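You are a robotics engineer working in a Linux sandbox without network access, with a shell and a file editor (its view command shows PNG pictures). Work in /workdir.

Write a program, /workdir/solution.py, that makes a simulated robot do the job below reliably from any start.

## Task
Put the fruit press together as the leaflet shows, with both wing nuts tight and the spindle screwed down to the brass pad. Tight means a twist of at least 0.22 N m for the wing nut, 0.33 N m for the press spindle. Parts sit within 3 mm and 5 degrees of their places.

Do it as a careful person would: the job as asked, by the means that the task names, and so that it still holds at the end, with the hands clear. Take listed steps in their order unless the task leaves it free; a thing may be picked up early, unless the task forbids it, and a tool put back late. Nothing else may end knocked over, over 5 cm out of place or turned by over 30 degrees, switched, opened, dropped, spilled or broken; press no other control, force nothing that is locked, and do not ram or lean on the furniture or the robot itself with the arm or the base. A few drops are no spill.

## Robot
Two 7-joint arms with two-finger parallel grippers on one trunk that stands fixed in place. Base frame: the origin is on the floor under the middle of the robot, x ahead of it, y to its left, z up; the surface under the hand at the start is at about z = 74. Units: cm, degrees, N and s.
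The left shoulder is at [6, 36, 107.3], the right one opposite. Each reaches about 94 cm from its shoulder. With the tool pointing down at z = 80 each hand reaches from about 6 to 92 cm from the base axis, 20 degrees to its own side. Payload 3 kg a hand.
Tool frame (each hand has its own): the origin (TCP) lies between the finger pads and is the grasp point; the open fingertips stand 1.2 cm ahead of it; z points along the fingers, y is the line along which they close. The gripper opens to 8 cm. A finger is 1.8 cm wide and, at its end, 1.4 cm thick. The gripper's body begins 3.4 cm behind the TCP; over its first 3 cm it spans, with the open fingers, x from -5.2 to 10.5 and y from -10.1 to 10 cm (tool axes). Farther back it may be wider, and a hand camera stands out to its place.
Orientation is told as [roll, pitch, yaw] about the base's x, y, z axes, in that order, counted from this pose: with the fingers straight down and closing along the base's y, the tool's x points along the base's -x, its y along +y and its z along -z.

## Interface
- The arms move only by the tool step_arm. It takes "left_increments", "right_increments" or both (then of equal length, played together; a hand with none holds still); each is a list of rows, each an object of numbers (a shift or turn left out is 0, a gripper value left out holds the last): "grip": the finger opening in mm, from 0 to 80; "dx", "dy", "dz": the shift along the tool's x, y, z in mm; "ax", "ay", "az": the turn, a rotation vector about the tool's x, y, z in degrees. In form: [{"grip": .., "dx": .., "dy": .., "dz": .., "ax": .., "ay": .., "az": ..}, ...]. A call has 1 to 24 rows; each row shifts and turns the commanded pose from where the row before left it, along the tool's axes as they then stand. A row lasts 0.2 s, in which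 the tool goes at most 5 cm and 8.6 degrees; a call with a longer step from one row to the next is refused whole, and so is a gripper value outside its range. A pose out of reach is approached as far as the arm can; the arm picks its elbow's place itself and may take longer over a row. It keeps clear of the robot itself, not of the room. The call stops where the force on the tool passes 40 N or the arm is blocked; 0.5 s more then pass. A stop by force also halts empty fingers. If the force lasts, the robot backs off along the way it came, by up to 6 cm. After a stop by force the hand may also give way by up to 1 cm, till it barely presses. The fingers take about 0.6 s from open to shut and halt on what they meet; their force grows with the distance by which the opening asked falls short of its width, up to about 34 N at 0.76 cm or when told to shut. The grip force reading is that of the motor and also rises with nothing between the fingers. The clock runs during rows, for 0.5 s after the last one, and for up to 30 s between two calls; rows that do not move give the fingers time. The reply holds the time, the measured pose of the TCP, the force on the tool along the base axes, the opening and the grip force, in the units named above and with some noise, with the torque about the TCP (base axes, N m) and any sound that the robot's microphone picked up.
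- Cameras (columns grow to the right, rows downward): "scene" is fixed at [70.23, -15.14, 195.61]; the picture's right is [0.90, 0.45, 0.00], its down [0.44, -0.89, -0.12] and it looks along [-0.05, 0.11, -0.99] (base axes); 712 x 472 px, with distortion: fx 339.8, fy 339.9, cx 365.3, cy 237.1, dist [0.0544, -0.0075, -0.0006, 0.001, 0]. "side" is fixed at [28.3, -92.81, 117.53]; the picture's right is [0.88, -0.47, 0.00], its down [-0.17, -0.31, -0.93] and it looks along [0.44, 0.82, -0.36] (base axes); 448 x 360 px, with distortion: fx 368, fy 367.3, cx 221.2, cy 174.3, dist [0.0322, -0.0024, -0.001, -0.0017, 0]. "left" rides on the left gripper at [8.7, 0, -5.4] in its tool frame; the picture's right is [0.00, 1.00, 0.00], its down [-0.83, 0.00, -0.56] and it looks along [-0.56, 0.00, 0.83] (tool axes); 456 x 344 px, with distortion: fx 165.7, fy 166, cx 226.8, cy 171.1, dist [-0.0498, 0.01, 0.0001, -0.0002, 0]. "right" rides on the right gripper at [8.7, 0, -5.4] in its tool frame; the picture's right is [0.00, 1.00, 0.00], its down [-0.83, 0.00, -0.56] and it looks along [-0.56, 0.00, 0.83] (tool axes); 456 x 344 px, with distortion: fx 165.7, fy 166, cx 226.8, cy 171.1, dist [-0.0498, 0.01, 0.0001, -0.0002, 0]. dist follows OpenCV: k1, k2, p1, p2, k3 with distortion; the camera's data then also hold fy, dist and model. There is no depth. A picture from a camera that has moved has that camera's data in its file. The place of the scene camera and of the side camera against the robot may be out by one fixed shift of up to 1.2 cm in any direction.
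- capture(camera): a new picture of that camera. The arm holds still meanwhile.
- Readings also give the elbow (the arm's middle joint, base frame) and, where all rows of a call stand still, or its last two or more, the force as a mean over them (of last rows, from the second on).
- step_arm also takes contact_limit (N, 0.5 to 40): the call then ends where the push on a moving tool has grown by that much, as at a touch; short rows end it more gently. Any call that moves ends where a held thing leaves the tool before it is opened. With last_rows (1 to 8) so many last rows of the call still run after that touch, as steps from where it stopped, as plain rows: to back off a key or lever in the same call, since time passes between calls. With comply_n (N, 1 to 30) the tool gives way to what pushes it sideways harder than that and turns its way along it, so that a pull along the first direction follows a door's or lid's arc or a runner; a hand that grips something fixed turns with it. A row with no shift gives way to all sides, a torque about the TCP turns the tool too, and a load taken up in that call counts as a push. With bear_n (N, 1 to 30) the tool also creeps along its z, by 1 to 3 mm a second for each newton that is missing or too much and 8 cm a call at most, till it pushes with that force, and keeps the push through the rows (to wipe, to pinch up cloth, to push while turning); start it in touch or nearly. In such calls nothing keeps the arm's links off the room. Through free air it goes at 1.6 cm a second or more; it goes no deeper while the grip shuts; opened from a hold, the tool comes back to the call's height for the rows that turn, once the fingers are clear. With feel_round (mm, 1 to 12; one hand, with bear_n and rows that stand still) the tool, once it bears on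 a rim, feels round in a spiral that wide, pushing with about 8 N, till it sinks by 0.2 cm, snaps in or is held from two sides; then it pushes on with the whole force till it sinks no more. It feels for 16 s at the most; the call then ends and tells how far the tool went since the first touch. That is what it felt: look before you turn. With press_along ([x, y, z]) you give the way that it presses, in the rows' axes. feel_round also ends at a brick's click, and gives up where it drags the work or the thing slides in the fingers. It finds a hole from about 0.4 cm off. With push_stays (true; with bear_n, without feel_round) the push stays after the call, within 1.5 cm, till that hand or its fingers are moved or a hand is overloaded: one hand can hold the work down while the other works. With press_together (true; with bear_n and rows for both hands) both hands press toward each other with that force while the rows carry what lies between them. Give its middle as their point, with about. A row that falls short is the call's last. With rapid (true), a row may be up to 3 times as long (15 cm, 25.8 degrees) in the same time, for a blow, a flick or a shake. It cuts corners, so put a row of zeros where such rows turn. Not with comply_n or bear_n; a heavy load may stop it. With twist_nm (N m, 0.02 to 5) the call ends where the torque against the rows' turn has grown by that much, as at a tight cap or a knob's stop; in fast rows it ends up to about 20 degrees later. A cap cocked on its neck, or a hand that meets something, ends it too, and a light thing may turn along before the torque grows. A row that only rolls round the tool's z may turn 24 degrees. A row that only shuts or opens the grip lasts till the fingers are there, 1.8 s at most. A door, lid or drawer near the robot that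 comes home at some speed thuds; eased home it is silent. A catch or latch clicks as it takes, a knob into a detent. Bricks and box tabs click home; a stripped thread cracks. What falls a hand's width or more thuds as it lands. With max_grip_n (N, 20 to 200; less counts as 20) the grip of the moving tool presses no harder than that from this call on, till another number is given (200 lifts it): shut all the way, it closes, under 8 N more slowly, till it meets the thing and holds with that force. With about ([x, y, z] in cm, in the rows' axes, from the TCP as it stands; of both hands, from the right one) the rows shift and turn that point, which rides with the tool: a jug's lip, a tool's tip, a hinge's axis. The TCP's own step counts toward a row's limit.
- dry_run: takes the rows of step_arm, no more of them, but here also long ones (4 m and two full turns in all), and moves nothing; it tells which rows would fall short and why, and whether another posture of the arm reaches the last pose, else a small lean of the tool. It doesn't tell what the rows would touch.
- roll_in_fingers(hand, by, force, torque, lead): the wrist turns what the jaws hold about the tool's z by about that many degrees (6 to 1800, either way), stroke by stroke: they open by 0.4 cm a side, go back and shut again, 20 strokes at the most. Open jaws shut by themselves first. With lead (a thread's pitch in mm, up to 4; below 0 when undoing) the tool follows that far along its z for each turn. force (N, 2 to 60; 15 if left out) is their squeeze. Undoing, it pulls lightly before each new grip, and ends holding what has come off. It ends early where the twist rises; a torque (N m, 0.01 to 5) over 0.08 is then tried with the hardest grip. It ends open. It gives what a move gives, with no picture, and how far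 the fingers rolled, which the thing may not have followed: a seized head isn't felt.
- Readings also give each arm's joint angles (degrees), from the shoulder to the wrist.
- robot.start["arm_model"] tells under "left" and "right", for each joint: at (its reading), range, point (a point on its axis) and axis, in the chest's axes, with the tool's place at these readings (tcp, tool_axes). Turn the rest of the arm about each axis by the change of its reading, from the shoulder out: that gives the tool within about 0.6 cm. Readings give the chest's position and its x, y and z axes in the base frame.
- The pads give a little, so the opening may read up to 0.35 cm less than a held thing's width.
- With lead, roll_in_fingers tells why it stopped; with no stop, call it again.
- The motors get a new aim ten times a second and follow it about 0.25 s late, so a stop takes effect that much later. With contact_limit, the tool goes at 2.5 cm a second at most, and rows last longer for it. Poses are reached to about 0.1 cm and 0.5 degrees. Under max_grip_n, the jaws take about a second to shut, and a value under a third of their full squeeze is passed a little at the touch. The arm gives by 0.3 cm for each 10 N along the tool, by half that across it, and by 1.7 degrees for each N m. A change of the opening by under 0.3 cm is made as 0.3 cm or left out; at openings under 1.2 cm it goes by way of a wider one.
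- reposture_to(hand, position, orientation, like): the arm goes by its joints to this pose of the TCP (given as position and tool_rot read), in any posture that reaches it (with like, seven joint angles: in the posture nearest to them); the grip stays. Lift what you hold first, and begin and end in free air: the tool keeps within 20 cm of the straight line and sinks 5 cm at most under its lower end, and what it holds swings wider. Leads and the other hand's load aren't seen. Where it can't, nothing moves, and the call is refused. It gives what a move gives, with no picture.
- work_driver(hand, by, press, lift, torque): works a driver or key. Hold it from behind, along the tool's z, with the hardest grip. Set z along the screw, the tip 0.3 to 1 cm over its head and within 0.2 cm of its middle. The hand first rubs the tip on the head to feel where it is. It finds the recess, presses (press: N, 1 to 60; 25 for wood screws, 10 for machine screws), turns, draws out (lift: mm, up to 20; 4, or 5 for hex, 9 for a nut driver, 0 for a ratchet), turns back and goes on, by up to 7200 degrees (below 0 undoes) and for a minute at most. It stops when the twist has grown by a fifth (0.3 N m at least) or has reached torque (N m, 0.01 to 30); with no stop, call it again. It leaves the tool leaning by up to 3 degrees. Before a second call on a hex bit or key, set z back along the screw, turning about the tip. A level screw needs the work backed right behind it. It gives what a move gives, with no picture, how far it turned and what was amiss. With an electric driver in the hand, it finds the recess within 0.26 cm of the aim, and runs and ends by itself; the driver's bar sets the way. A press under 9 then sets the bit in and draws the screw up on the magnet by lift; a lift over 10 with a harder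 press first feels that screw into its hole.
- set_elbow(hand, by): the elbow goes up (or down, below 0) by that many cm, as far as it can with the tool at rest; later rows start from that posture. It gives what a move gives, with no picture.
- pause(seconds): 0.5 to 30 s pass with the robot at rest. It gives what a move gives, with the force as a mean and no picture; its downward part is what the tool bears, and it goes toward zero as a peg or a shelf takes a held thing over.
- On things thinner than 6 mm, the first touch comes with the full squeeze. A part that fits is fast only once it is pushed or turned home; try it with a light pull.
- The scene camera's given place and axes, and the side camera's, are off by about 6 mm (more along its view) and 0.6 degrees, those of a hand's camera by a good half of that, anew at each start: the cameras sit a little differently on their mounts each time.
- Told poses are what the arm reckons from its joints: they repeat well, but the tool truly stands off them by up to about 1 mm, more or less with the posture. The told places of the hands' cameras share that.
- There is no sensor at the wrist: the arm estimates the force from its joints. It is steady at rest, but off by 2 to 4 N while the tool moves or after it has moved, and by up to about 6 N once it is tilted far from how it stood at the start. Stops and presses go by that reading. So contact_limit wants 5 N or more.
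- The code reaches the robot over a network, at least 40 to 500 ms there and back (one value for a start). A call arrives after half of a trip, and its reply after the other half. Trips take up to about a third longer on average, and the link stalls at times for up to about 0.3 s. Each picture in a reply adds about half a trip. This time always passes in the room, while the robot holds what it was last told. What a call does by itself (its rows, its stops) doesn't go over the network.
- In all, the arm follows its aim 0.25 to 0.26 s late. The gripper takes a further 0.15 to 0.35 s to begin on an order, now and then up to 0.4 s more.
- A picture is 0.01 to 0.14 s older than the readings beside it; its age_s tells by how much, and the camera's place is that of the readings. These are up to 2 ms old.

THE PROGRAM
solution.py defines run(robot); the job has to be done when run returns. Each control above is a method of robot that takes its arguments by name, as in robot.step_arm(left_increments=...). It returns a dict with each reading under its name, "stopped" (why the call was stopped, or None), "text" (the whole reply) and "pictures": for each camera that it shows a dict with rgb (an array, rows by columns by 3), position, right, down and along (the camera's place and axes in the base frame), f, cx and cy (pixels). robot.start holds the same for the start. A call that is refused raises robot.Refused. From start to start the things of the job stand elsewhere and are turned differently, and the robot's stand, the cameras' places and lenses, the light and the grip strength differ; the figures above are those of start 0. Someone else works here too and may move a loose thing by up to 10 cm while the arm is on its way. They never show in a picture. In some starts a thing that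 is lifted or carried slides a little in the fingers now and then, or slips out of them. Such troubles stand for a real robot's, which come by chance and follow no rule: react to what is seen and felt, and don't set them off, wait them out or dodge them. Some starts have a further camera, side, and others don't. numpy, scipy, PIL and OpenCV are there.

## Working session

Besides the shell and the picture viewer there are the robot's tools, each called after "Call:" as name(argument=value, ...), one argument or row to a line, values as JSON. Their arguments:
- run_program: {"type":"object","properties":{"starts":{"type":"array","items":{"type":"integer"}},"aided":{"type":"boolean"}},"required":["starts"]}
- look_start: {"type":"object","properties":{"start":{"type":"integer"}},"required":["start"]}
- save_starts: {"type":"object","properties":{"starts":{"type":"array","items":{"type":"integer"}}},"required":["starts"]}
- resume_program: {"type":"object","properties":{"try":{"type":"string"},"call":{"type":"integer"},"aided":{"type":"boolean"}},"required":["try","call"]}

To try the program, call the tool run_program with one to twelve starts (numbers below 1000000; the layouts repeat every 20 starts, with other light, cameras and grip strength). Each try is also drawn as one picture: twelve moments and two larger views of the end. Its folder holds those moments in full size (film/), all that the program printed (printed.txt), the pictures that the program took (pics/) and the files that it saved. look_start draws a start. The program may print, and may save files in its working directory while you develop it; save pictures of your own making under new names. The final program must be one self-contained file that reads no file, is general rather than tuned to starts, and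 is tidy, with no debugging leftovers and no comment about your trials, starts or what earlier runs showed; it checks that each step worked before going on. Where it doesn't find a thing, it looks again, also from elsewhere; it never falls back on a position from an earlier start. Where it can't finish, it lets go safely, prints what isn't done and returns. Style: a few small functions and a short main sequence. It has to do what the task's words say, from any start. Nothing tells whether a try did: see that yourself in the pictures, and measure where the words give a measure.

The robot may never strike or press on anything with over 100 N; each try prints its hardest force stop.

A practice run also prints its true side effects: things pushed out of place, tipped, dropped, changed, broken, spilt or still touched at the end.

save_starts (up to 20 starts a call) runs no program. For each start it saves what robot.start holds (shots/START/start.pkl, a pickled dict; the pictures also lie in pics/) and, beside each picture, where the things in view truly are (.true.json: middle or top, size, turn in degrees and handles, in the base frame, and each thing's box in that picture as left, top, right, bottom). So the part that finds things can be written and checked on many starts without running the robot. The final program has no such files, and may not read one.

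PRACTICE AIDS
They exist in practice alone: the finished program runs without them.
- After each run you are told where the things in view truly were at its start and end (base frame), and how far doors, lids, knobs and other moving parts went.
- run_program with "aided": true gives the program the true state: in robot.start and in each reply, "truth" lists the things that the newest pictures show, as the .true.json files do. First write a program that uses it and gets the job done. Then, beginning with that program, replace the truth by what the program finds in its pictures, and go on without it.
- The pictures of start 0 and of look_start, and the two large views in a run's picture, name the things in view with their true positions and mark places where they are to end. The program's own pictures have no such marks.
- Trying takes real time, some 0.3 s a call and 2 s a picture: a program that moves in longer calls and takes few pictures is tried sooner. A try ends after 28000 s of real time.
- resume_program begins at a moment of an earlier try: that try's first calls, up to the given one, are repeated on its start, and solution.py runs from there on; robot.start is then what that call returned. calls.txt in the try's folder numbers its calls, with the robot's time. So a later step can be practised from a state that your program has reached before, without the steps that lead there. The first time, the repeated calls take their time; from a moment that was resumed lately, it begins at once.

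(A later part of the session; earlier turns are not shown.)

```bash
cd /workdir; cat src/d_bench.py
```

```text
# ---------------------------------------------------------------- the bench and what is on it

class Thing:
    """A thing's shape and looks, and where it is: on the table, on another thing (its base) or, when askew, anyhow."""

    def __init__(self, name, shape, tone, period=0, twin=np.eye(4)):
        self.name, self.shape, self.tone, self.period, self.twin = name, shape, tone, period, twin
        self.marks, self.rests = MARKS.get(name), [LYING, np.eye(4)] if shape is SPINDLE else [np.eye(4)]
        self.base, self.local, self.height, self.depth = None, None, TABLE, 0
        self.sure, self.askew, self.seats = False, False, []

    @property
    def pose(self):
        return self.base.pose @ self.local if self.base else self.local

    @property
    def middle(self):
        return carry(self.pose, self.shape.middle)

    @property
    def rest(self):
        return self.rests[0] if self.local is None else self.rest_like(self.pose)

    def rest_like(self, pose):
        """Of its ways of resting on the table, the one nearest to a pose."""
        return min(self.rests, key=lambda rest: abs(lean(rest) - lean(pose)))

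    def spotted(self, plan, handicap):
        """Its best pose in a plan, and the score. Its edges tell in which way it rests."""
        yaws = {"leaflet": range(-30, 31, 3), "pan": [0]}.get(self.name, range(0, self.period or 1, 5))
        if self.shape is not SPINDLE:
            return next(plan.peaks(self.marks, yaws, handicap, 1))
        found = []
        for rest, marks in zip(self.rests, (LYING_MARKS, self.marks)):
            for place, score in plan.peaks(marks, yaws, handicap, 4):
                views = plan.views if score > 0.4 else []
                supports = sorted(fit(self.shape, place @ rest, [view], reach=4, pivot=place)[1] for view in views)
                print("   rest", six(place), round(score, 2), np.array(supports[-3:]))  # dev
                found.append(((place @ rest, score), score + sum(supports[-2:] + 2 * supports[-1:]) / 2))
        return best(found)[0]

    def guesses(self, pose):
        """Poses round about one that colours alone have given."""
        doubt, rest = {"pan": (4,), "nut": (10, 20, 30, 45), "spindle": (5,)}.get(self.name, ()), self.rest_like(pose)
        return [shift(x, y) @ pose @ inv(rest) @ frame(yaw=yaw) @ rest
                for x, y in ((0, 0), (0.6, 0), (-0.6, 0), (0, 0.6), (0, -0.6)) for yaw in (0, *doubt, *np.negative(doubt))]

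    def put(self, pose, base=None):
        self.base, self.local = base, inv(base.pose) @ pose if base else pose

    def attach(self, base, seat, depth):
        self.base, self.local, self.height, self.depth, self.askew = base, seat, base.height + seat[2, 3], depth, False

    def lay(self, pose, askew=False):
        self.base, self.local, self.height, self.depth, self.askew = None, pose, pose[2, 3], 3 * askew, askew

    def lose(self, spot):
        self.lay(shift(*spot, TABLE) @ self.rest, askew=True)

    def loosen(self):
        """From now on it may or may not be in the seat that it had."""
        self.seats = [(self.base, self.local, self.depth)] if self.base else []
        if self.base:
            self.lay(self.pose, askew=True)

    def settle(self, pose):
        """Takes a pose for one of the seats that the thing may be in, or for its rest on the table, if it is near enough."""
        rest = self.rest_like(pose)
        pose = min((pose, pose @ self.twin), key=lambda pose: lean(pose @ inv(rest)))
        for base, seat, depth in self.seats:
            local, wobbly = inv(base.pose) @ pose, self.shape in (STAVE, SPINDLE)
            if lean(local) < (7 if wobbly else 4) and apart(local, seat) < 0.5:
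                return self.attach(base, shift(*(seat - local)[:3, 3]) @ local if wobbly else seat, depth)
        self.seats = []
        resting = pose @ inv(rest)
        if lean(resting) < (8 if self.shape in (SPINDLE, NUT, PAD) else 4) and abs(resting[2, 3] - TABLE) < 0.4:
            return self.lay(up(level(resting), TABLE - resting[2, 3]) @ rest)
        return self.lay(unrolled(pose) if self.shape is PAD else pose, askew=True)


def gaps(bodies, obstacles, limit=1.5):
    """The gaps under the limit between any of the bodies and any of the obstacles."""
    found = [limit]
    for (a, a_pose), (b, b_pose) in itertools.product(bodies, obstacles):
        gap = limit
        for shape, points in ((a, carry(inv(a_pose) @ b_pose, b.skin)), (b, carry(inv(b_pose) @ a_pose, a.skin))):
            near = points[((points > shape.low - limit) & (points < shape.high + limit)).all(1)]
            if not len(near):
                break
            gap = min(gap, shape.distance(near).min())
        found.append(gap)
    return np.array(found)


class Bench:
    def __init__(self, robot):
        self.arms = self.left, self.right = Arm(robot, "left"), Arm(robot, "right")
        self.scene = View(robot.start["pictures"].get("scene") or robot.capture(camera="scene")["pictures"]["scene"])
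        self.pan, self.ring = Thing("pan", PAN, "red", 180), Thing("ring", RING, "dark", 180)
        self.rack, self.block = Thing("rack", RACK, "pale", 180), Thing("block", BLOCK, "pale", 90)
        self.hoop, self.bar = Thing("hoop", HOOP, "red"), Thing("bar", BAR, "red", 180, twin=frame((0, 0, 1.6), roll=180))
        self.ram, self.pad = Thing("ram", RAM, "oak"), Thing("pad", PAD, "brass", twin=frame((0, 0, 1.52), roll=180))
        self.spindle = Thing("spindle", SPINDLE, "dark", 360, twin=frame(yaw=180))
        self.nuts = [Thing("nut", NUT, "steel", 180) for _ in RODS]
        self.staves = [Thing("stave", STAVE, "oak", 180, twin=frame((0, 0, 10), roll=180)) for _ in SLOTS]
        self.leaflet, self.top, self.failed_grasps = Thing("leaflet", LEAFLET, "tinted"), None, []
        self.things = [self.pan, self.ring, self.rack, self.hoop, self.bar, self.ram, self.pad, self.block, self.spindle,
                       self.leaflet, *self.nuts, *self.staves]

    def others(self, *but):
        return [(thing.shape, thing.pose) for thing in self.things if thing.local is not None and thing not in but]

    def near(self, pose, *but):
        return [(shape, place) for shape, place in self.others(*but) if apart(place, pose) < 24 and shape is not LEAFLET]

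    def inside(self, spots):
        """How far spots lie within the stretch of the table that the parts stood on."""
        return -(spots[..., :2] @ self.top[:, :2].T + self.top[:, 2]).max(-1)

    def outline_top(self):
        parts = [carry(pose, shape.skin)[:, :2] for shape, pose in self.others(self.leaflet, *self.nuts)]
        self.top = ConvexHull(np.vstack(parts)).equations

    def nearer(self, thing):
        return self.left if thing.local is not None and thing.middle[1] > 0 else self.right

    # -------- moving about

    def headroom(self, arm, poses, margin):
        """How far these poses have to be raised for the hand and its load to pass over everything."""
        tops = np.full((160, 240), TABLE, np.float32)

        def cells(points):
            return tuple(np.clip(points[:, :2] + (0, 120), 0, (159, 239)).astype(int).T)

        for shape, pose in self.others(arm.load):
            points = carry(pose, shape.skin)
            np.maximum.at(tops, cells(points), points[:, 2])
        tops = cv2.dilate(tops, np.ones((5, 5)))
        body = [PALM.skin, fingers(arm.opening).skin] + ([carry(arm.held, arm.load.shape.skin)] if arm.load else [])
        points = np.vstack([carry(pose, np.vstack(body)) for pose in poses]
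                           + [carry(arm.forearm(pose), FOREARM.skin) for pose in poses])
        return max(0.0, (tops[cells(points)] + margin - points[:, 2]).max())

    def route(self, arm, start, end):
        low = min(start[2, 3], end[2, 3])
        ends = [up(pose, low - pose[2, 3]) for pose in (start, end)]
        height = low + self.headroom(arm, [ends[0], *arm.path(*ends, pace=2.5)], 1.5)
        return [arm.within_reach(up(pose, height - pose[2, 3]), 0.3) if height > pose[2, 3] else pose for pose in (start, end)]

    def call(self, arm):
        """Takes the other arm out of the way."""
        other = self.right if arm is self.left else self.left
        if other.busy:
            self.park(other)
        arm.busy = True

    def cross(self, arm, end, grip=None):
        """Goes up, and over everything to above a pose."""
        self.call(arm)
        arm.raise_elbow()
        arm.go(*self.route(arm, arm.aim, end), grip=grip, pace=3 if arm.load else 4.5)
        arm.raise_elbow()

    def travel(self, arm, end, grip=None):
        self.cross(arm, end, grip)
        if apart(arm.aim, end) > 0.2:
            arm.go(end, pace=2.5)

    def park(self, arm):
        home = tool((34, 46 * arm.sign, TABLE + 31))
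        arm.busy = False
        arm.raise_elbow()
        arm.go(*self.route(arm, arm.aim, home), home)
        arm.raise_elbow()

    def view(self, arm, at, distance, yaw, pitch):
        """Takes a picture of a point; the yaw counts outward from the way that the arm reaches."""
        target = frame(at, arm.azimuth(shift(*at)))
        hand = tool((0, 0, 0), yaw * arm.sign, pitch)
        hand = shift(*-carry(hand @ MOUNT, (0, 0, distance))) @ hand
        tilted = [target @ frame(pitch=-tilt) @ hand for tilt in range(0, 46, 3)]
        pose = next((pose for pose in tilted if arm.stretch(pose) < -2.5), tilted[-1])
        with contextlib.suppress(OutOfReach):
            self.travel(arm, arm.within_reach(up(pose, self.headroom(arm, [pose], 2.0))))
        return arm.look()

    def views(self, arm, at, *stations):
        return [self.view(arm, at, *station) for station in stations]

    # -------- finding things

    def overview(self, arm, wander=0):
        """Pictures of the arm's half of the table, from high above."""
        views = []
        for x, y, pitch in ((52, 44, 20), (72, 42, 12), (70, 12, 12), (52, 12, 20)):
            self.travel(arm, arm.within_reach(tool((x + wander, arm.sign * y + wander, TABLE + 31), 0, pitch)), grip=8)
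            views.append(arm.look())
        return views

    def handicap(self, thing, plan, avoid=()):
        """For each cell of a plan, what speaks against the thing being there: other things, and lying far out."""
        close = [self.block] if thing is self.spindle else self.riders(thing)
        covered = [carry(pose, shape.skin) for shape, pose in self.others(thing, *close)]
        if thing is not self.leaflet and self.leaflet.local is not None:
            covered.append(carry(self.leaflet.pose, np.mgrid[-1:40, -28:28, :1].reshape(3, -1).T))
        gap = cKDTree(np.vstack([np.zeros((1, 3)), *covered, *avoid])[:, :2]).query(plan.cells, distance_upper_bound=2)[0]
        return 9 * (gap < 1.2) + (0 if self.top is None else 0.025 * np.clip(-8 - self.inside(plan.cells), 0, 15))

    def spot(self, thing, plan, avoid=(), least=0.5):
        """Sets a thing's place from a plan. Tells whether it was found."""
        pose, score = thing.spotted(plan, self.handicap(thing, plan, avoid))
        print("spot", thing.name, six(pose), round(score, 2))  # dev
        least /= 2 if thing is self.pan and self.ring.base else 1
        if score > least:
            if thing.local is not None and thing.period < 360:
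                turn = 0 if thing is self.pan else wrap(heading(pose) - heading(thing.pose), thing.period or 360)
                pose = frame(pose[:3, 3], heading(thing.pose) + turn)
            thing.put(pose)
            thing.height = pose[2, 3]
        return score > least

    def riders(self, thing):
        return [rider for other in self.things if other.base is thing for rider in (other, *self.riders(other))]

    def turn_pan(self, views):
        """Finds the way that the rods stand, which the pan's colour does not show."""
        def clearness(pose):
            return np.concatenate([view.match(POSTS, pose, 2, ())[3] for view in views]).mean()

        rim = fit(RIM, self.pan.pose, views, (1.5, 1.5, 0.04, 0, 0, 0))[0]
        self.pan.put(max((rim @ frame(yaw=yaw) for yaw in range(-88, 92, 4)), key=clearness))

    def survey(self):
        views = []
        for wander in (0, 6, -6):
            views += self.overview(self.right, wander) + self.overview(self.left, wander)
            plan = Plan(views, (64, 0), (44, 70))
            missing = [thing.name for thing in self.things[:8] if not self.spot(thing, plan)]
            if not missing:
                break
        else:
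            raise Setback("not found: " + ", ".join(missing))
        self.spot(self.leaflet, Plan([*views, self.scene], self.pan.pose[:2, 3] + (33, 0), (26, 48)), least=0.2)
        self.outline_top()
        for stave, slot in zip(self.staves, SLOTS):
            stave.attach(self.rack, slot, 2.0)
        for thing in (self.spindle, *self.nuts):
            self.spot(thing, plan)
        self.turn_pan(views)
        for thing in (self.pan, self.rack):
            thing.put(fit(self.whole(thing), thing.pose, views, reach=4)[0])
        self.find(self.spindle)
        self.spindle.sure = False
        self.outline_top()

    def whole(self, thing, *but):
        """The shape of a thing with all that it carries."""
        parts = [thing] + [rider for rider in self.riders(thing) if rider not in but]
        return joined([(part.shape, inv(thing.pose) @ part.pose) for part in parts]) if len(parts) > 1 else thing.shape

    def calibrate(self, arm, thing):
        """Finds how the camera sits on its mount, from views all round a thing."""
        self.find(thing)
        at = carry(thing.pose, (0, 0, 2))
        views = self.views(arm, at, (19, 0, 30), (15, 70, 0), (14, 0, -15), (15, -100, 0))
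        guess = up(thing.pose, TABLE - thing.pose[2, 3])
        pose, support = fit(thing.shape, guess, views, reach=8, others=self.near(guess, thing), calibrate=True)
        print("calibrate", six(pose), support, offset(np.eye(4), arm.skew))  # dev
        if support < 0.65:
            for v in views: snapshot(v, [(thing.shape, pose)], "cal")  # dev
            arm.skew = np.eye(4)
            raise Setback(f"the views of the {thing.name} do not agree")
        thing.put(pose)
        arm.calibrated = True

    def measure(self, thing, views, reach, load=None, guesses=()):
        """The place of a thing, with all that it carries, by views that have to show enough of its edges."""
        def result(guess, spread):
            return fit(shape, up(guess, thing.height - guess[2, 3]), views, spread, reach, others,
                       pivot=level(guess @ inv(thing.rest) if rolls else guess))

        shape, others = self.whole(thing), self.near(thing.pose, thing, *self.riders(thing)) + ([load] if load else [])
        seated, rolls = thing.askew and thing.seats, thing.rest is LYING and not thing.askew
        height = 0.04 if views[0].arm.calibrated else 0.6
        turn = bool(thing.period) * (1.5 if thing is self.ring and thing.base else 10)
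        spread = (0.2, 0.2, 0.04, 0, 0, 2) if seated else (1.5, 1.5, height, 4 * rolls, 0, turn)
        pose, support = best(result(guess, spread) for guess in (thing.pose, *guesses))
        if seated:
            leans = (0,) if support > 0.6 else (0, 4, -4)
            leaning = best(result(thing.pose @ frame(roll=roll), (0.3, 0.3, 0.04, 3, 3, 6)) for roll in leans)
            if outdoes(shape, leaning[0], pose, views[0], others):
                pose, support = leaning
        print("  sight", thing.name, offset(thing.pose, pose), round(support, 2))  # dev
        if support < (0.3 if load or thing.askew or self.riders(thing) else 0.45):
            snapshot(views[0], [(shape, pose)], "lost")  # dev
            raise Setback(f"the {thing.name} is not where it was")
        return unrolled(pose) if rolls else pose

    def sight(self, thing, views, reach=5, load=None, guesses=()):
        """Corrects the place of a thing. Tells how far off it was."""
        before, pose = thing.pose, self.measure(thing, views, reach, load, guesses)
        thing.put(pose, thing.base)
        return apart(pose, before)

    def inspect(self, arm, thing):
        """Has a close look at the place of a thing. Tells whether it is there."""
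        before = thing.pose
        at = carry(before @ inv(thing.rest), (0, 0, 1.5))
        views = [self.view(arm, at, 13 if thing in self.nuts else 24 if thing in (self.pan, self.rack) else 18, 0, 30)]
        if thing in (self.pan, self.spindle):
            height, distance = (7, 24) if thing is self.pan else (2, 20)
            views.append(self.view(arm, at + (0, 0, height), distance, 30, -10))
        if not self.spot(thing, Plan(views, at, 20)) or apart(thing.pose, before) > 4:
            return False
        if thing is self.pan:
            self.turn_pan(views)
        try:
            self.sight(thing, views, 6, guesses=[before, *thing.guesses(thing.pose)])
        except Setback:
            return False
        return True

    def find(self, thing):
        """Looks for a thing where it was last seen, then round about, and then all over the table."""
        while thing.base:
            thing = thing.base
        plan, decoys, last = None, [], thing.local
        for arms in ((), (), [self.nearer(thing)], (), self.arms, (), (), self.arms[::-1], ()):
            if thing.sure or not thing.marks:
                break
            if arms:
                plan = Plan([view for arm in arms for view in self.overview(arm)], (64, 0), (44, 70))
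            if arms or plan and thing.local is None:
                self.spot(thing, plan, decoys)
            if thing.local is not None:
                before = thing.pose
                thing.sure = self.inspect(self.nearer(thing), thing)
                if not thing.sure and thing.shape in (NUT, SPINDLE) and apart(thing.pose, before) < 4:
                    decoys.append(carry(before @ inv(thing.rest_like(before)), rounds(0.5, 1.5)[:, :3]))
                    thing.local = None
        if not thing.sure:
            if thing.name in PINCHES and last is not None:
                thing.lay(last, askew=True)
            raise Setback(f"the {thing.name} is not to be seen in its place")

    def locate(self, thing, views, middle, guesses):
        """The pose near a point, however it leans, that the views bear out best, and its score."""
        shape, others = thing.shape, self.near(shift(*middle), thing)
        like_tones = ("steel", "dark") if thing in self.nuts else (thing.tone,)
        alike = self.others(thing, *(other for other in self.things if other.tone not in like_tones))
        cloud = Cloud(views, shape, thing.tone, others, alike, middle)

        def rated(guess):
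            pose, support = fit(shape, guess, views, (0.6, 0.6, 0.6, 8, 8, 8), 4, others, pivot=guess @ shift(*shape.middle))
            gap, height = gaps([(shape, pose)], others).min(), carry(pose, shape.skin)[:, 2].min() - TABLE
            sunk, floating = max(0, -height, -gap * (abs(pose[2, 2]) < 0.9)), min(gap, height)
            print("    cand", six(pose @ shift(*shape.middle)), round(support, 2), round(cloud.scores(pose[None])[0], 2), round(sunk, 2))  # dev
            score = support + 0.4 * cloud.scores(pose[None])[0] - 0.2 * max(0, sunk - 0.3, 2 * floating - 1)
            return up(pose, min(sunk, 0.3)), score

        if thing.marks:
            plan = Plan(views, middle, 18)
            guesses = [*guesses, *thing.guesses(thing.spotted(plan, self.handicap(thing, plan))[0])[:9]]
        pose, score = best(map(rated, [*guesses, *cloud.candidates(65 if thing in (self.ring, self.hoop) else 180, 6)]))
        if score and thing in self.nuts:
            spot = (*carry(pose, shape.middle)[:2], TABLE + 0.88)
            sideways = [frame(spot, yaw, pitch, 90) @ shift(z=-0.8) for yaw in range(0, 360, 30) for pitch in (0, 20, -20)]
            pose, score = best([(pose, score), *map(rated, sideways)])
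        if score and thing is self.spindle:
            swings = [shift(z=7.55) @ frame(pitch=pitch) @ shift(z=-7.55) for pitch in range(15, 360, 15)]
            pose, score = best([(pose, score)] + [rated(pose @ swing) for swing in swings])
        if score and thing in self.staves:
            flat = unrolled(pose) if abs(pose[2, 2]) < 0.9 else pose
            pose, score = best([(pose, score)] + [rated(up(flat @ frame(yaw=turn), -0.2)) for turn in (0, 45, 90, 135)])
            pose, score = best([(pose, score)] + [rated(pose @ shift(z=along)) for along in (-1.6, -0.8, 0.8, 1.6)])
        return pose, score

    def search(self, thing):
        """Looks from all sides for a thing that may lie anyhow, at its last place and round about. Tells whether it is found."""
        arm = self.nearer(thing)
        last, seats = np.r_[thing.middle[:2], TABLE + 3], [base.pose @ seat for base, seat, _ in thing.seats]
        around = [last + polar(22, angle) for angle in range(0, 360, 60)]
        for at in [last] + [at for at in around if self.inside(at) > -10]:
            views = self.views(arm, at, (27, 60, 0), (27, -20, 30), (27, -130, 0))
            pose, score = self.locate(thing, views, at, [seat for seat in seats if apart(seat, shift(*at)) < 20])
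            keep_search(self, thing, views, at, score, pose)  # dev
            for _ in range(3):
                if score < 0.5 or self.inside(pose[:3, 3]) < -14:
                    break
                thing.lay(pose, askew=True)
                views[3:] = self.views(arm, thing.middle, (16, -150, 10), (16, -45, -10), (16, 40, 20))
                pose, score = self.locate(thing, views, thing.middle, [pose])
                keep_search(self, thing, views, thing.middle, score, pose)  # dev
                if score < 0.65:
                    break
                if norm(carry(pose, thing.shape.middle) - thing.middle) < 5:
                    thing.settle(pose)
                    thing.sure = not thing.marks
                    return True
        thing.lay(shift(*last[:2], TABLE) @ thing.rest)
        return False

    def free_places(self, thing, rests):
        """Poses for a thing on the roomiest stretches of the table, in any of those ways of resting."""
        spots, places = np.mgrid[24:104:2, -70:70:2, TABLE + 2.5:TABLE + 3].reshape(3, -1).T, []
        room = np.min([shape.distance(carry(inv(pose), spots)) for shape, pose in self.others(thing)]
                      + [2 + self.inside(spots)], axis=0)
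        rests = [shift(*-carry(rest, thing.shape.middle)[:2]) @ rest for rest in rests]
        need = max(5, 0.85 * norm(carry(rests[0], thing.shape.skin)[:, :2], axis=1).max())
        for _ in range(24):
            if room.max() > need:
                spot = spots[room.argmax()]
                room[norm(spots - spot, axis=1) < 6] = 0
                places += [frame((*spot[:2], TABLE), yaw) @ rest for yaw in range(0, 360, 30) for rest in rests]
        return [place for place in places if gaps([(thing.shape, place)], self.near(place, thing)).min() >= 1.5]
```

```bash
cd /workdir; cat src/e_hands.py
```

```text
# ---------------------------------------------------------------- choosing a grasp

class Grasp(collections.namedtuple("Grasp", "cost pose width play askance", defaults=[0])):
    """A hand's pose on a thing. Fingers that come askance swivel the thing as they shut."""

    def on(self, pose):
        return pose @ self.pose @ frame(yaw=self.askance) if self.askance else pose @ self.pose


WALL = [frame(yaw=angle) for angle in range(0, 360, 15)]
PINCHES = {
    "stave": [(0.1 * abs(z - 6.5), frame((0, 0, z), yaw), width)
              for z in (1.2, 3.5, 5, 6.5, 8.8) for yaw, width in ((0, 1.0), (90, 2.4))],
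    "ring": [(0, turn @ shift(0, 6.15, 1.0), 2.2) for turn in WALL],
    "hoop": [(0, turn @ shift(0, 6.1, 0.7), 2.1) for turn in WALL],
    "ram": [(0, turn @ shift(z=z), 3.8) for turn in WALL[:12] for z in (6, 9.6)],
    "pad": [(0, turn @ shift(z=0.8), 2.35) for turn in WALL[:12]],
    "bar": [(0.2 * abs(x), frame((x, 0, 0.8), roll=roll), width)
            for x in (-6, -3, 0, 3, 6) for roll, width in ((0, 3.2), (90, 1.6))],
    "nut": [(0, shift(z=0.6), 1.7), (0.5, frame((0, 0, 1.39), 90), 4.1), (1, frame((0, 0, 0.8), roll=90), 1.65)],
    "spindle": [(0, shift(z=z), 1.3) for z in (3, 4.8)] + [(1, frame((0, 0, 7.7), 90), 2.35)]
    + [(0.1 * abs(y), frame((0, y, 7.55), roll=90), 1.4) for y in (-3.6, -2.4, 2.4, 3.6)],
}


def turns(pose, step):
    return [pose @ frame(yaw=yaw) for yaw in range(0, 360, step)]


def wall_grasps(radius, z, width):
    return [Grasp(0.015 * abs(pitch), turn @ tool((0, radius, z + 0.006 * abs(pitch)), yaw, pitch), width, 2.2)
            for turn in WALL for yaw in (0, 180) for pitch in (0, 15, 28, -15)]


def top_grasps(z, width, step, pitches=(0, 15, -15, 28), play=1.6):
    return [Grasp(0.015 * abs(pitch), tool((0, 0, z + 0.006 * abs(pitch)), yaw, pitch), width, play)
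            for yaw in range(0, 360, step) for pitch in pitches]


def pinches(thing):
    """Grasps from above, at any slant, for a thing that may lie anyhow."""
    slants = [frame(pitch=pitch) @ frame(yaw=yaw) for pitch in range(0, 360, 10) for yaw in (0, 180)]
    grasps = [(cost, middle @ slant, width) for cost, middle, width in PINCHES[thing.name] for slant in slants]
    askances = (0, 16, -16, 29, -29) if thing.shape is STAVE else (0,)
    return [Grasp(cost + back + 0.01 * lean(thing.pose @ pose @ DOWN) + 0.15 * abs(askance), pose @ shift(z=-back), width,
                  1.3 + 0.04 * abs(askance), askance)
            for cost, pose, width in grasps if lean(thing.pose @ pose @ DOWN) < 44
            for back in (0.2, 0.6, 0.9, 1.15) for askance in askances]


def crowding(bench, arm, hand, opening, thing, pose, but=()):
    """A cost for a hand that holds a thing at that pose: how near it comes to other things and to the table."""
    if carry(hand, fingers(opening).skin)[:, 2].min() < TABLE + 0.08:
        return np.inf
    own = thing.shape, pose
    obstacles = [(shape, place) for shape, place in bench.others(thing, *but) if apart(place, hand) < 45]
    palm = np.r_[gaps([(PALM, hand), (FOREARM, arm.forearm(hand))], obstacles + [own]),
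                 min(1.5, carry(hand, PALM.skin)[:, 2].min() - TABLE)]
    tips = np.r_[gaps([(fingers(opening), hand)], obstacles, 1.0), gaps([(fingers(opening), hand)], [own], 0.2) * 5]
    if min(palm.min() - 0.2, tips.min() - 0.1) < 0:
        return np.inf
    return ((1.5 - palm) ** 2).sum() + ((1.0 - tips) ** 2).sum()


def in_the_way(hand, opening, things):
    return [thing for thing in things if gaps([(PALM, hand), (fingers(opening), hand)], [(thing.shape, thing.pose)]).min() < 0.5]


def hidden(points, hand, obstacles):
    """Whether the obstacles hide most of the points from a hand's camera."""
    eye, covered = (hand @ MOUNT)[:3, 3], np.zeros(len(points), bool)
    for shape, place in obstacles:
        covered |= shape.hides(carry(inv(place), points), carry(inv(place), eye), 0.3)
    return covered.mean() > 0.8


def out_of_sight(bench, thing, hand):
    return hidden(carry(thing.pose, thing.shape.skin), hand, bench.near(thing.pose, thing, *bench.riders(thing)))


def strain(arm, hand, rise):
    """A cost for a hand's pose: how near it lies to the ends of the arm's reach and of the wrist's turn."""
    slant, twist = lean(hand @ DOWN), arm.twist(hand)
    if slant > 73 or abs(twist) > 155 or slant > 45 and (hand[2, 0] < 0.65 or not -30 < arm.sign * twist < 120):
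        return np.inf
    near, far = sorted((arm.stretch(hand), arm.stretch(up(hand, rise))))
    if far > -0.6:
        return np.inf
    return (0.03 * max(0, far + 5) ** 2 + 0.5 * max(0, -52 - near) + 0.02 * max(0, abs(twist) - 135)
            + abs(twist) * (0.008 if slant > 45 else 0.001) + 0.02 * max(0, slant - 45) + 2 * abs(hand[2, 1]))


def handy(bench, arm, thing, grasps, pose, limit):
    """Whether one of the grasps, on the thing at that pose, stays under the limit in strain and in crowding."""
    return any(strain(arm, pose @ grasp.pose, 12) < limit
               and crowding(bench, arm, pose @ grasp.pose, grasp.width + 2, thing, pose) < limit for grasp in grasps)


def choose(bench, arm, thing, grasps, seats, movable=()):
    """The best grasp and seat: clear of other things, or of as many of the movable ones as may be, and in reach at both ends."""
    def rise(seat):
        return np.clip(TABLE + ROD_TOP + 1.5 - seat[2, 3], 4, 11 if thing.shape is STAVE else 16)

    order, refusals = itertools.count(), 0
    queue = sorted((grasp.cost + strain(arm, grasp.on(thing.pose), 12), next(order), 0, grasp, None) for grasp in grasps)
    while queue and queue[0][0] < np.inf and refusals < 60:
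        cost, _, stage, grasp, seat = heapq.heappop(queue)
        hand = grasp.on(thing.pose) if seat is None else seat @ grasp.pose
        if stage == 0:
            extra = crowding(bench, arm, hand, grasp.width + grasp.play, thing, thing.pose, movable)
            if extra < np.inf:
                extra += 3 * len(in_the_way(hand, grasp.width + grasp.play, movable)) + out_of_sight(bench, thing, over(hand, 3))
                extra += sum(apart(hand, other) < 2 and norm(offset(hand, other)[3:]) < 40 for other in bench.failed_grasps)
            onward = [(extra, None)]
        elif stage == 1:
            onward = [(strain(arm, seat @ grasp.pose, rise(seat)), seat) for seat in seats]
        elif stage == 2:
            staves = [(shape, place) for shape, place in bench.near(seat, thing) if shape is STAVE is thing.shape]
            blind = hidden(carry(seat, [(0, 0, 2.5)]), up(hand, 2), staves)
            onward = [(crowding(bench, arm, hand, grasp.width + 1.2, thing, seat) + 0.5 * blind, seat)]
        else:
            bench.call(arm)
            if arm.reaches([up(grasp.on(thing.pose), 12), grasp.on(thing.pose), up(hand, rise(seat)), hand]):
                print("choose", thing.name, round(cost, 2), six(thing.pose @ grasp.pose @ DOWN), six(hand @ DOWN))  # dev
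                return grasp, seat
            onward, refusals = [], refusals + 1
        for extra, seat in onward:
            if extra < np.inf:
                heapq.heappush(queue, (cost + extra, next(order), stage + 1, grasp, seat))
    raise NoWay(f"no way to take the {thing.name} to its place")


# ---------------------------------------------------------------- taking and placing

ASIDE = [(0, 0, 0), (0, 0, 0), (0.15, 0, 0), (-0.15, 0, 0), (0, 0.15, 0), (0, -0.15, 0),
         (0.35, 0, 0), (-0.35, 0, 0), (0, 0, 0.7), (0, 0, -0.7)]


def beside(arm, goal, aside):
    """A goal shifted along the hand's heading and across it, and turned."""
    return shift(*carry(frame(yaw=heading(arm.pose @ DOWN)), (*aside[:2], 0))) @ goal @ frame(yaw=aside[2])


def over(hand, height):
    """A hand's pose on its way down, with the fingers on either side of what they are to take."""
    way = np.array([0, 0, 1]) - hand[2, 1] * hand[:3, 1]
    return shift(*way * height / norm(way)) @ hand


def approach(bench, arm, thing, grasp):
    """Looks twice on the way down, and shuts the fingers on the thing."""
    def sight(height, mark):
        arm.go(up(over(grasp.on(thing.pose), 3), height), pace=2.5)
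        if not out_of_sight(bench, mark, arm.pose) and bench.sight(mark, [arm.look()], reach=4 if mark.askew else 7) > 2:
            raise Setback(f"the {mark.name} has been moved")

    bench.cross(arm, up(over(grasp.on(thing.pose), 3), 6), grip=grasp.width + grasp.play)
    sight(6, thing.base or thing)
    thing.loosen()
    sight(0, thing)
    hand = grasp.on(thing.pose)
    arm.go(over(hand, 1.8), pace=1.5)
    if arm.move(hand, pace=1, contact_limit=12) and apart(arm.pose, hand) > 0.3:
        raise Setback(f"the fingers met something at the {thing.name}")
    arm.grip(0)
    show(arm, "  shut")  # dev
    if not grasp.width - 0.5 < arm.opening < grasp.width + 0.3:
        raise Setback(f"the fingers missed the {thing.name}")


def take(bench, arm, thing, grasp):
    """Grasps a thing and lifts it a little. If that fails twice at one place, the thing may not lie as it seemed to."""
    try:
        approach(bench, arm, thing, grasp)
    except Setback:
        hand = grasp.on(thing.pose)
        if not thing.base and any(apart(hand, other) < 8 for other in bench.failed_grasps):
            thing.lay(thing.pose, askew=True)
        bench.failed_grasps.append(hand)
        raise
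    bench.failed_grasps.clear()
    held = inv(arm.pose) @ grasp.on(thing.pose) @ inv(grasp.pose)
    arm.load, arm.held, arm.knocked, thing.local = thing, shift(y=(inv(grasp.pose) - held)[1, 3]) @ held, False, None
    if arm.move(up(arm.aim, max(2.5, thing.depth + 1)), pace=0.5, contact_limit=25):
        raise Setback(f"the {thing.name} does not come free")


def slid(shape, pose, view, others):
    """The pose that fits a load best if it has slid down or swung in the fingers, and its support."""
    sag = inv(view.hand)[:3, 2] * (-1, 0, -1)
    if shape in (PAD, NUT):
        slides, spread, reach = [shift(*drop * sag) for drop in (0.2, 0.45)], (0.04, 0.05, 0.3, 0.2, 0.25, 0.3), 3
    else:
        slides = [shift(*drop * sag) @ frame(pitch=pitch) for drop in (0, 0.6, 1.2) for pitch in (0, -8, 8, -18, 18)]
        spread, reach = (0.6, 0.08, 0.6, 0.5, 8, 0.5), 6
    guesses = [view.hand @ slide @ inv(view.hand) @ pose for slide in slides]
    return best(fit(shape, guess, [view], spread, reach, others, pivot=view.hand) for guess in guesses)


def in_hand(bench, arm, view):
    """Corrects how the load lies in the fingers. A slide is believed only where the picture clearly shows it."""
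    shape, before = arm.load.shape, view.hand @ arm.held
    others = [(Backdrop(other.solids) if other is shape else other, place) for other, place in bench.near(view.hand)]
    if shape is SPINDLE:
        rolled = [before @ frame(yaw=yaw) for yaw in (0, 4, -4)]
        pose, support = best(fit(shape, guess, [view], (0.08, 0.08, 0.08, 0, 0, 3), 6, others) for guess in rolled)
        print("  rolled", offset(before, pose)[5], round(support, 2))  # dev
        before = pose if support > 0.45 else before
    pose, support = fit(shape, before, [view], (0.1, 0.05, 0.04, 0.2, 0.25, 0.3), 3, others, pivot=view.hand)
    print("  held", offset(view.hand, pose @ inv(before) @ view.hand), round(support, 2))  # dev
    pose = pose if support > 0.4 else before
    if shape is not STAVE or arm.knocked:
        moved, backing = slid(shape, before, view, others)
        gone = support < 0.3 and shape not in (PAD, NUT, STAVE)
        clear = backing > max(0.65, 0 if arm.knocked else support + 0.15) and outdoes(shape, moved, pose, view, others)
        print("  slid?", offset(view.hand, moved @ inv(before) @ view.hand), round(backing, 2), clear or gone and backing > 0.5)  # dev
        if clear or gone and backing > 0.5:
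            pose = moved
        elif gone:
            snapshot(view, [(shape, pose)], "slid")  # dev
            raise Setback(f"the {arm.load.name} does not lie in the fingers as it did")
    arm.held = inv(view.hand) @ pose
    return shape, pose


def watch(bench, arm, base, reach):
    """Corrects the places of the load and of its base by a picture. The load hides too much of the pan or block to go by."""
    view = arm.look()
    load = in_hand(bench, arm, view)
    if base is bench.pan:
        if apart(bench.measure(base, [view], reach, load), base.pose) > 1.2:
            raise Setback("the pan has been moved")
    elif base is not bench.block:
        bench.sight(base, [view], reach, load)
    snapshot(view, [load, (bench.whole(base), base.pose)], "up")  # dev


def line_up(bench, arm, base, seat, height):
    """Brings the load to that height over its seat on the base, by what the camera shows of both."""
    for _ in range(4):
        arm.go(up(base.pose @ seat, height) @ inv(arm.held), pace=2)
        watch(bench, arm, base, 4)
        miss = offset(up(base.pose @ seat, height), arm.pose @ arm.held)
        print("  miss", miss)  # dev
        if norm(miss[:2]) < 0.15 and norm(miss[3:]) < 1:
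            break


def lower(bench, arm, goal, entry, end):
    """Lowers the load past the height at which it meets its counterpart, and on to the end. Tells how high it stays."""
    arm.go(up(goal, entry + 0.3) @ inv(arm.held))
    caught = arm.move(up(goal, entry - 0.7 if entry - end > 3 else entry - 0.5) @ inv(arm.held), pace=0.3, contact_limit=8)
    if not caught and entry - end > 3:
        in_hand(bench, arm, arm.look())
        caught = lean(arm.pose @ arm.held) > 2
    if not caught:
        arm.move(up(goal, end) @ inv(arm.held), pace=0.4, contact_limit=10)
    show(arm, "  lowered, %.2f left" % (arm.pose @ arm.held - goal)[2, 3])  # dev
    return (arm.pose @ arm.held - goal)[2, 3]


def insert(bench, arm, base, seat, entries):
    """Puts the load in its seat on the base; at the heights of the entries it meets its counterpart."""
    thing = arm.load
    thing.seats.append((base, seat, entries[0]))
    bench.cross(arm, up(base.pose @ seat, entries[0] + 0.5) @ inv(arm.held))
    watch(bench, arm, base, 6)
    for entry, next_entry in zip(entries, [*entries[1:], -1.3]):
        for aside in ASIDE:
            line_up(bench, arm, base, seat, entry + 0.4)
            goal = beside(arm, base.pose @ seat, np.multiply(aside, 2.3 if base is bench.block else 1))
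            left = lower(bench, arm, goal, entry, next_entry + 0.5)
            if -0.65 < left < (next_entry + 0.7 if next_entry > 0 else min(entry / 2, 0.8)):
                break
            arm.knocked = True
        else:
            raise Setback(f"the {thing.name} does not go in")
    thing.attach(base, seat, entries[0])
    release(arm, 1.25)
    verify(bench, arm, thing)


def release(arm, play):
    """Opens the fingers and draws them back."""
    arm.load = None
    arm.grip(min(8, arm.opening + play))
    arm.go(arm.aim @ shift(z=-4.5), pace=1.5)


def verify(bench, arm, thing):
    """Checks by a picture that a thing has stayed in its seat."""
    view = arm.look()
    pose, support = fit(thing.shape, thing.pose, [view], (0.3, 0.3, 0.3, 3, 3, 3), 4, bench.near(thing.pose, thing))
    miss = offset(thing.pose, pose)
    print("  stands", miss, round(support, 2))  # dev
    snapshot(view, [(thing.shape, pose)], "stands")  # dev
    if support < 0.35 or norm(miss[:2]) > 0.45 or miss[2] > 0.6 or norm(miss[3:5]) > 6:
        thing.lay(thing.pose, askew=True)
        raise Setback(f"the {thing.name} does not sit in its place")


def set_down(bench, arm, place):
    """Puts the load on the table."""
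    thing = arm.load
    bench.cross(arm, up(place, 2) @ inv(arm.held))
    if arm.move(up(place, 2) @ inv(arm.held), pace=0.5, contact_limit=12):
        raise Setback(f"the {thing.name} has met something over the table")
    in_hand(bench, arm, arm.look())
    arm.go(up(place, 0.8) @ inv(arm.held), pace=1)
    arm.move(up(place, -0.3) @ inv(arm.held), pace=0.25, contact_limit=6)
    show(arm, "  set down, %.2f left" % (arm.pose @ arm.held - place)[2, 3])  # dev
    thing.settle(place)
    thing.sure, thing.askew = False, thing.askew or not thing.marks
    release(arm, 1.6)


def move_aside(bench, arm, thing, grasps):
    """Moves a thing, with this arm or else the other, to a free place on the table where this arm can use one of the grasps."""
    places = [place for place in bench.free_places(thing, [thing.rest]) if handy(bench, arm, thing, grasps, place, 0.8)]
    for helper in sorted(bench.arms, key=lambda helper: helper is not arm):
        try:
            grasp, place = choose(bench, helper, thing, pinches(thing), places)
        except NoWay:
            continue
        take(bench, helper, thing, grasp)
        return set_down(bench, helper, place)
    raise NoWay(f"no way to move the {thing.name}")


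def fetch(bench, arm, thing, grasps, base, seats):
    """Takes a thing by a grasp that suits one of the seats on the base, and tells which. If it lies badly, it is moved first."""
    for last in (False, True):
        bench.find(base)
        bench.find(thing)
        try:
            grasp, seat = choose(bench, arm, thing, grasps, [base.pose @ seat for seat in seats])
        except NoWay:
            if last or thing.base or not thing.marks:
                raise
            move_aside(bench, arm, thing, grasps)
        else:
            seat = inv(base.pose) @ seat
            take(bench, arm, thing, grasp)
            return seat


def transfer(bench, arm, thing, grasps, base, seats, entries):
    insert(bench, arm, base, fetch(bench, arm, thing, grasps, base, seats), entries)


def sight_rods(bench, arm):
    """Corrects the pan's place by a look straight down each rod, and gives these views."""
    bench.find(bench.pan)
    views = []
    for rod in RODS:
        eye = carry(bench.pan.pose @ rod, (0, 0, ROD_TOP + 8.5))
        hands = [frame(eye, arm.azimuth(shift(*eye)) + yaw) @ DOWN @ shift(*-MOUNT[:3, 3]) for yaw in range(0, 360, 30)]
        bench.travel(arm, arm.within_reach(min(hands, key=lambda hand: strain(arm, hand, 2) + 0.002 * abs(arm.twist(hand))), 0.6))
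        views.append(arm.look())
    pose, support = fit(TIPS, up(bench.pan.pose, TABLE - bench.pan.pose[2, 3]), views, reach=6)
    print("  rods", offset(bench.pan.pose, pose), round(support, 2))  # dev
    for v in views: snapshot(v, [(TIPS, pose)], "rod")  # dev
    if support < 0.4:
        raise Setback("the rods are not where they were")
    bench.pan.put(pose)
    return views


def off_centre(bench, arm, thing):
    """How far a thing in the pan is from the middle between the rods."""
    bench.sight(thing, sight_rods(bench, arm))
    print("  centre", thing.name, (bench.pan.pose - thing.pose)[:2, 3])  # dev
    return (bench.pan.pose - thing.pose)[:2, 3]
```

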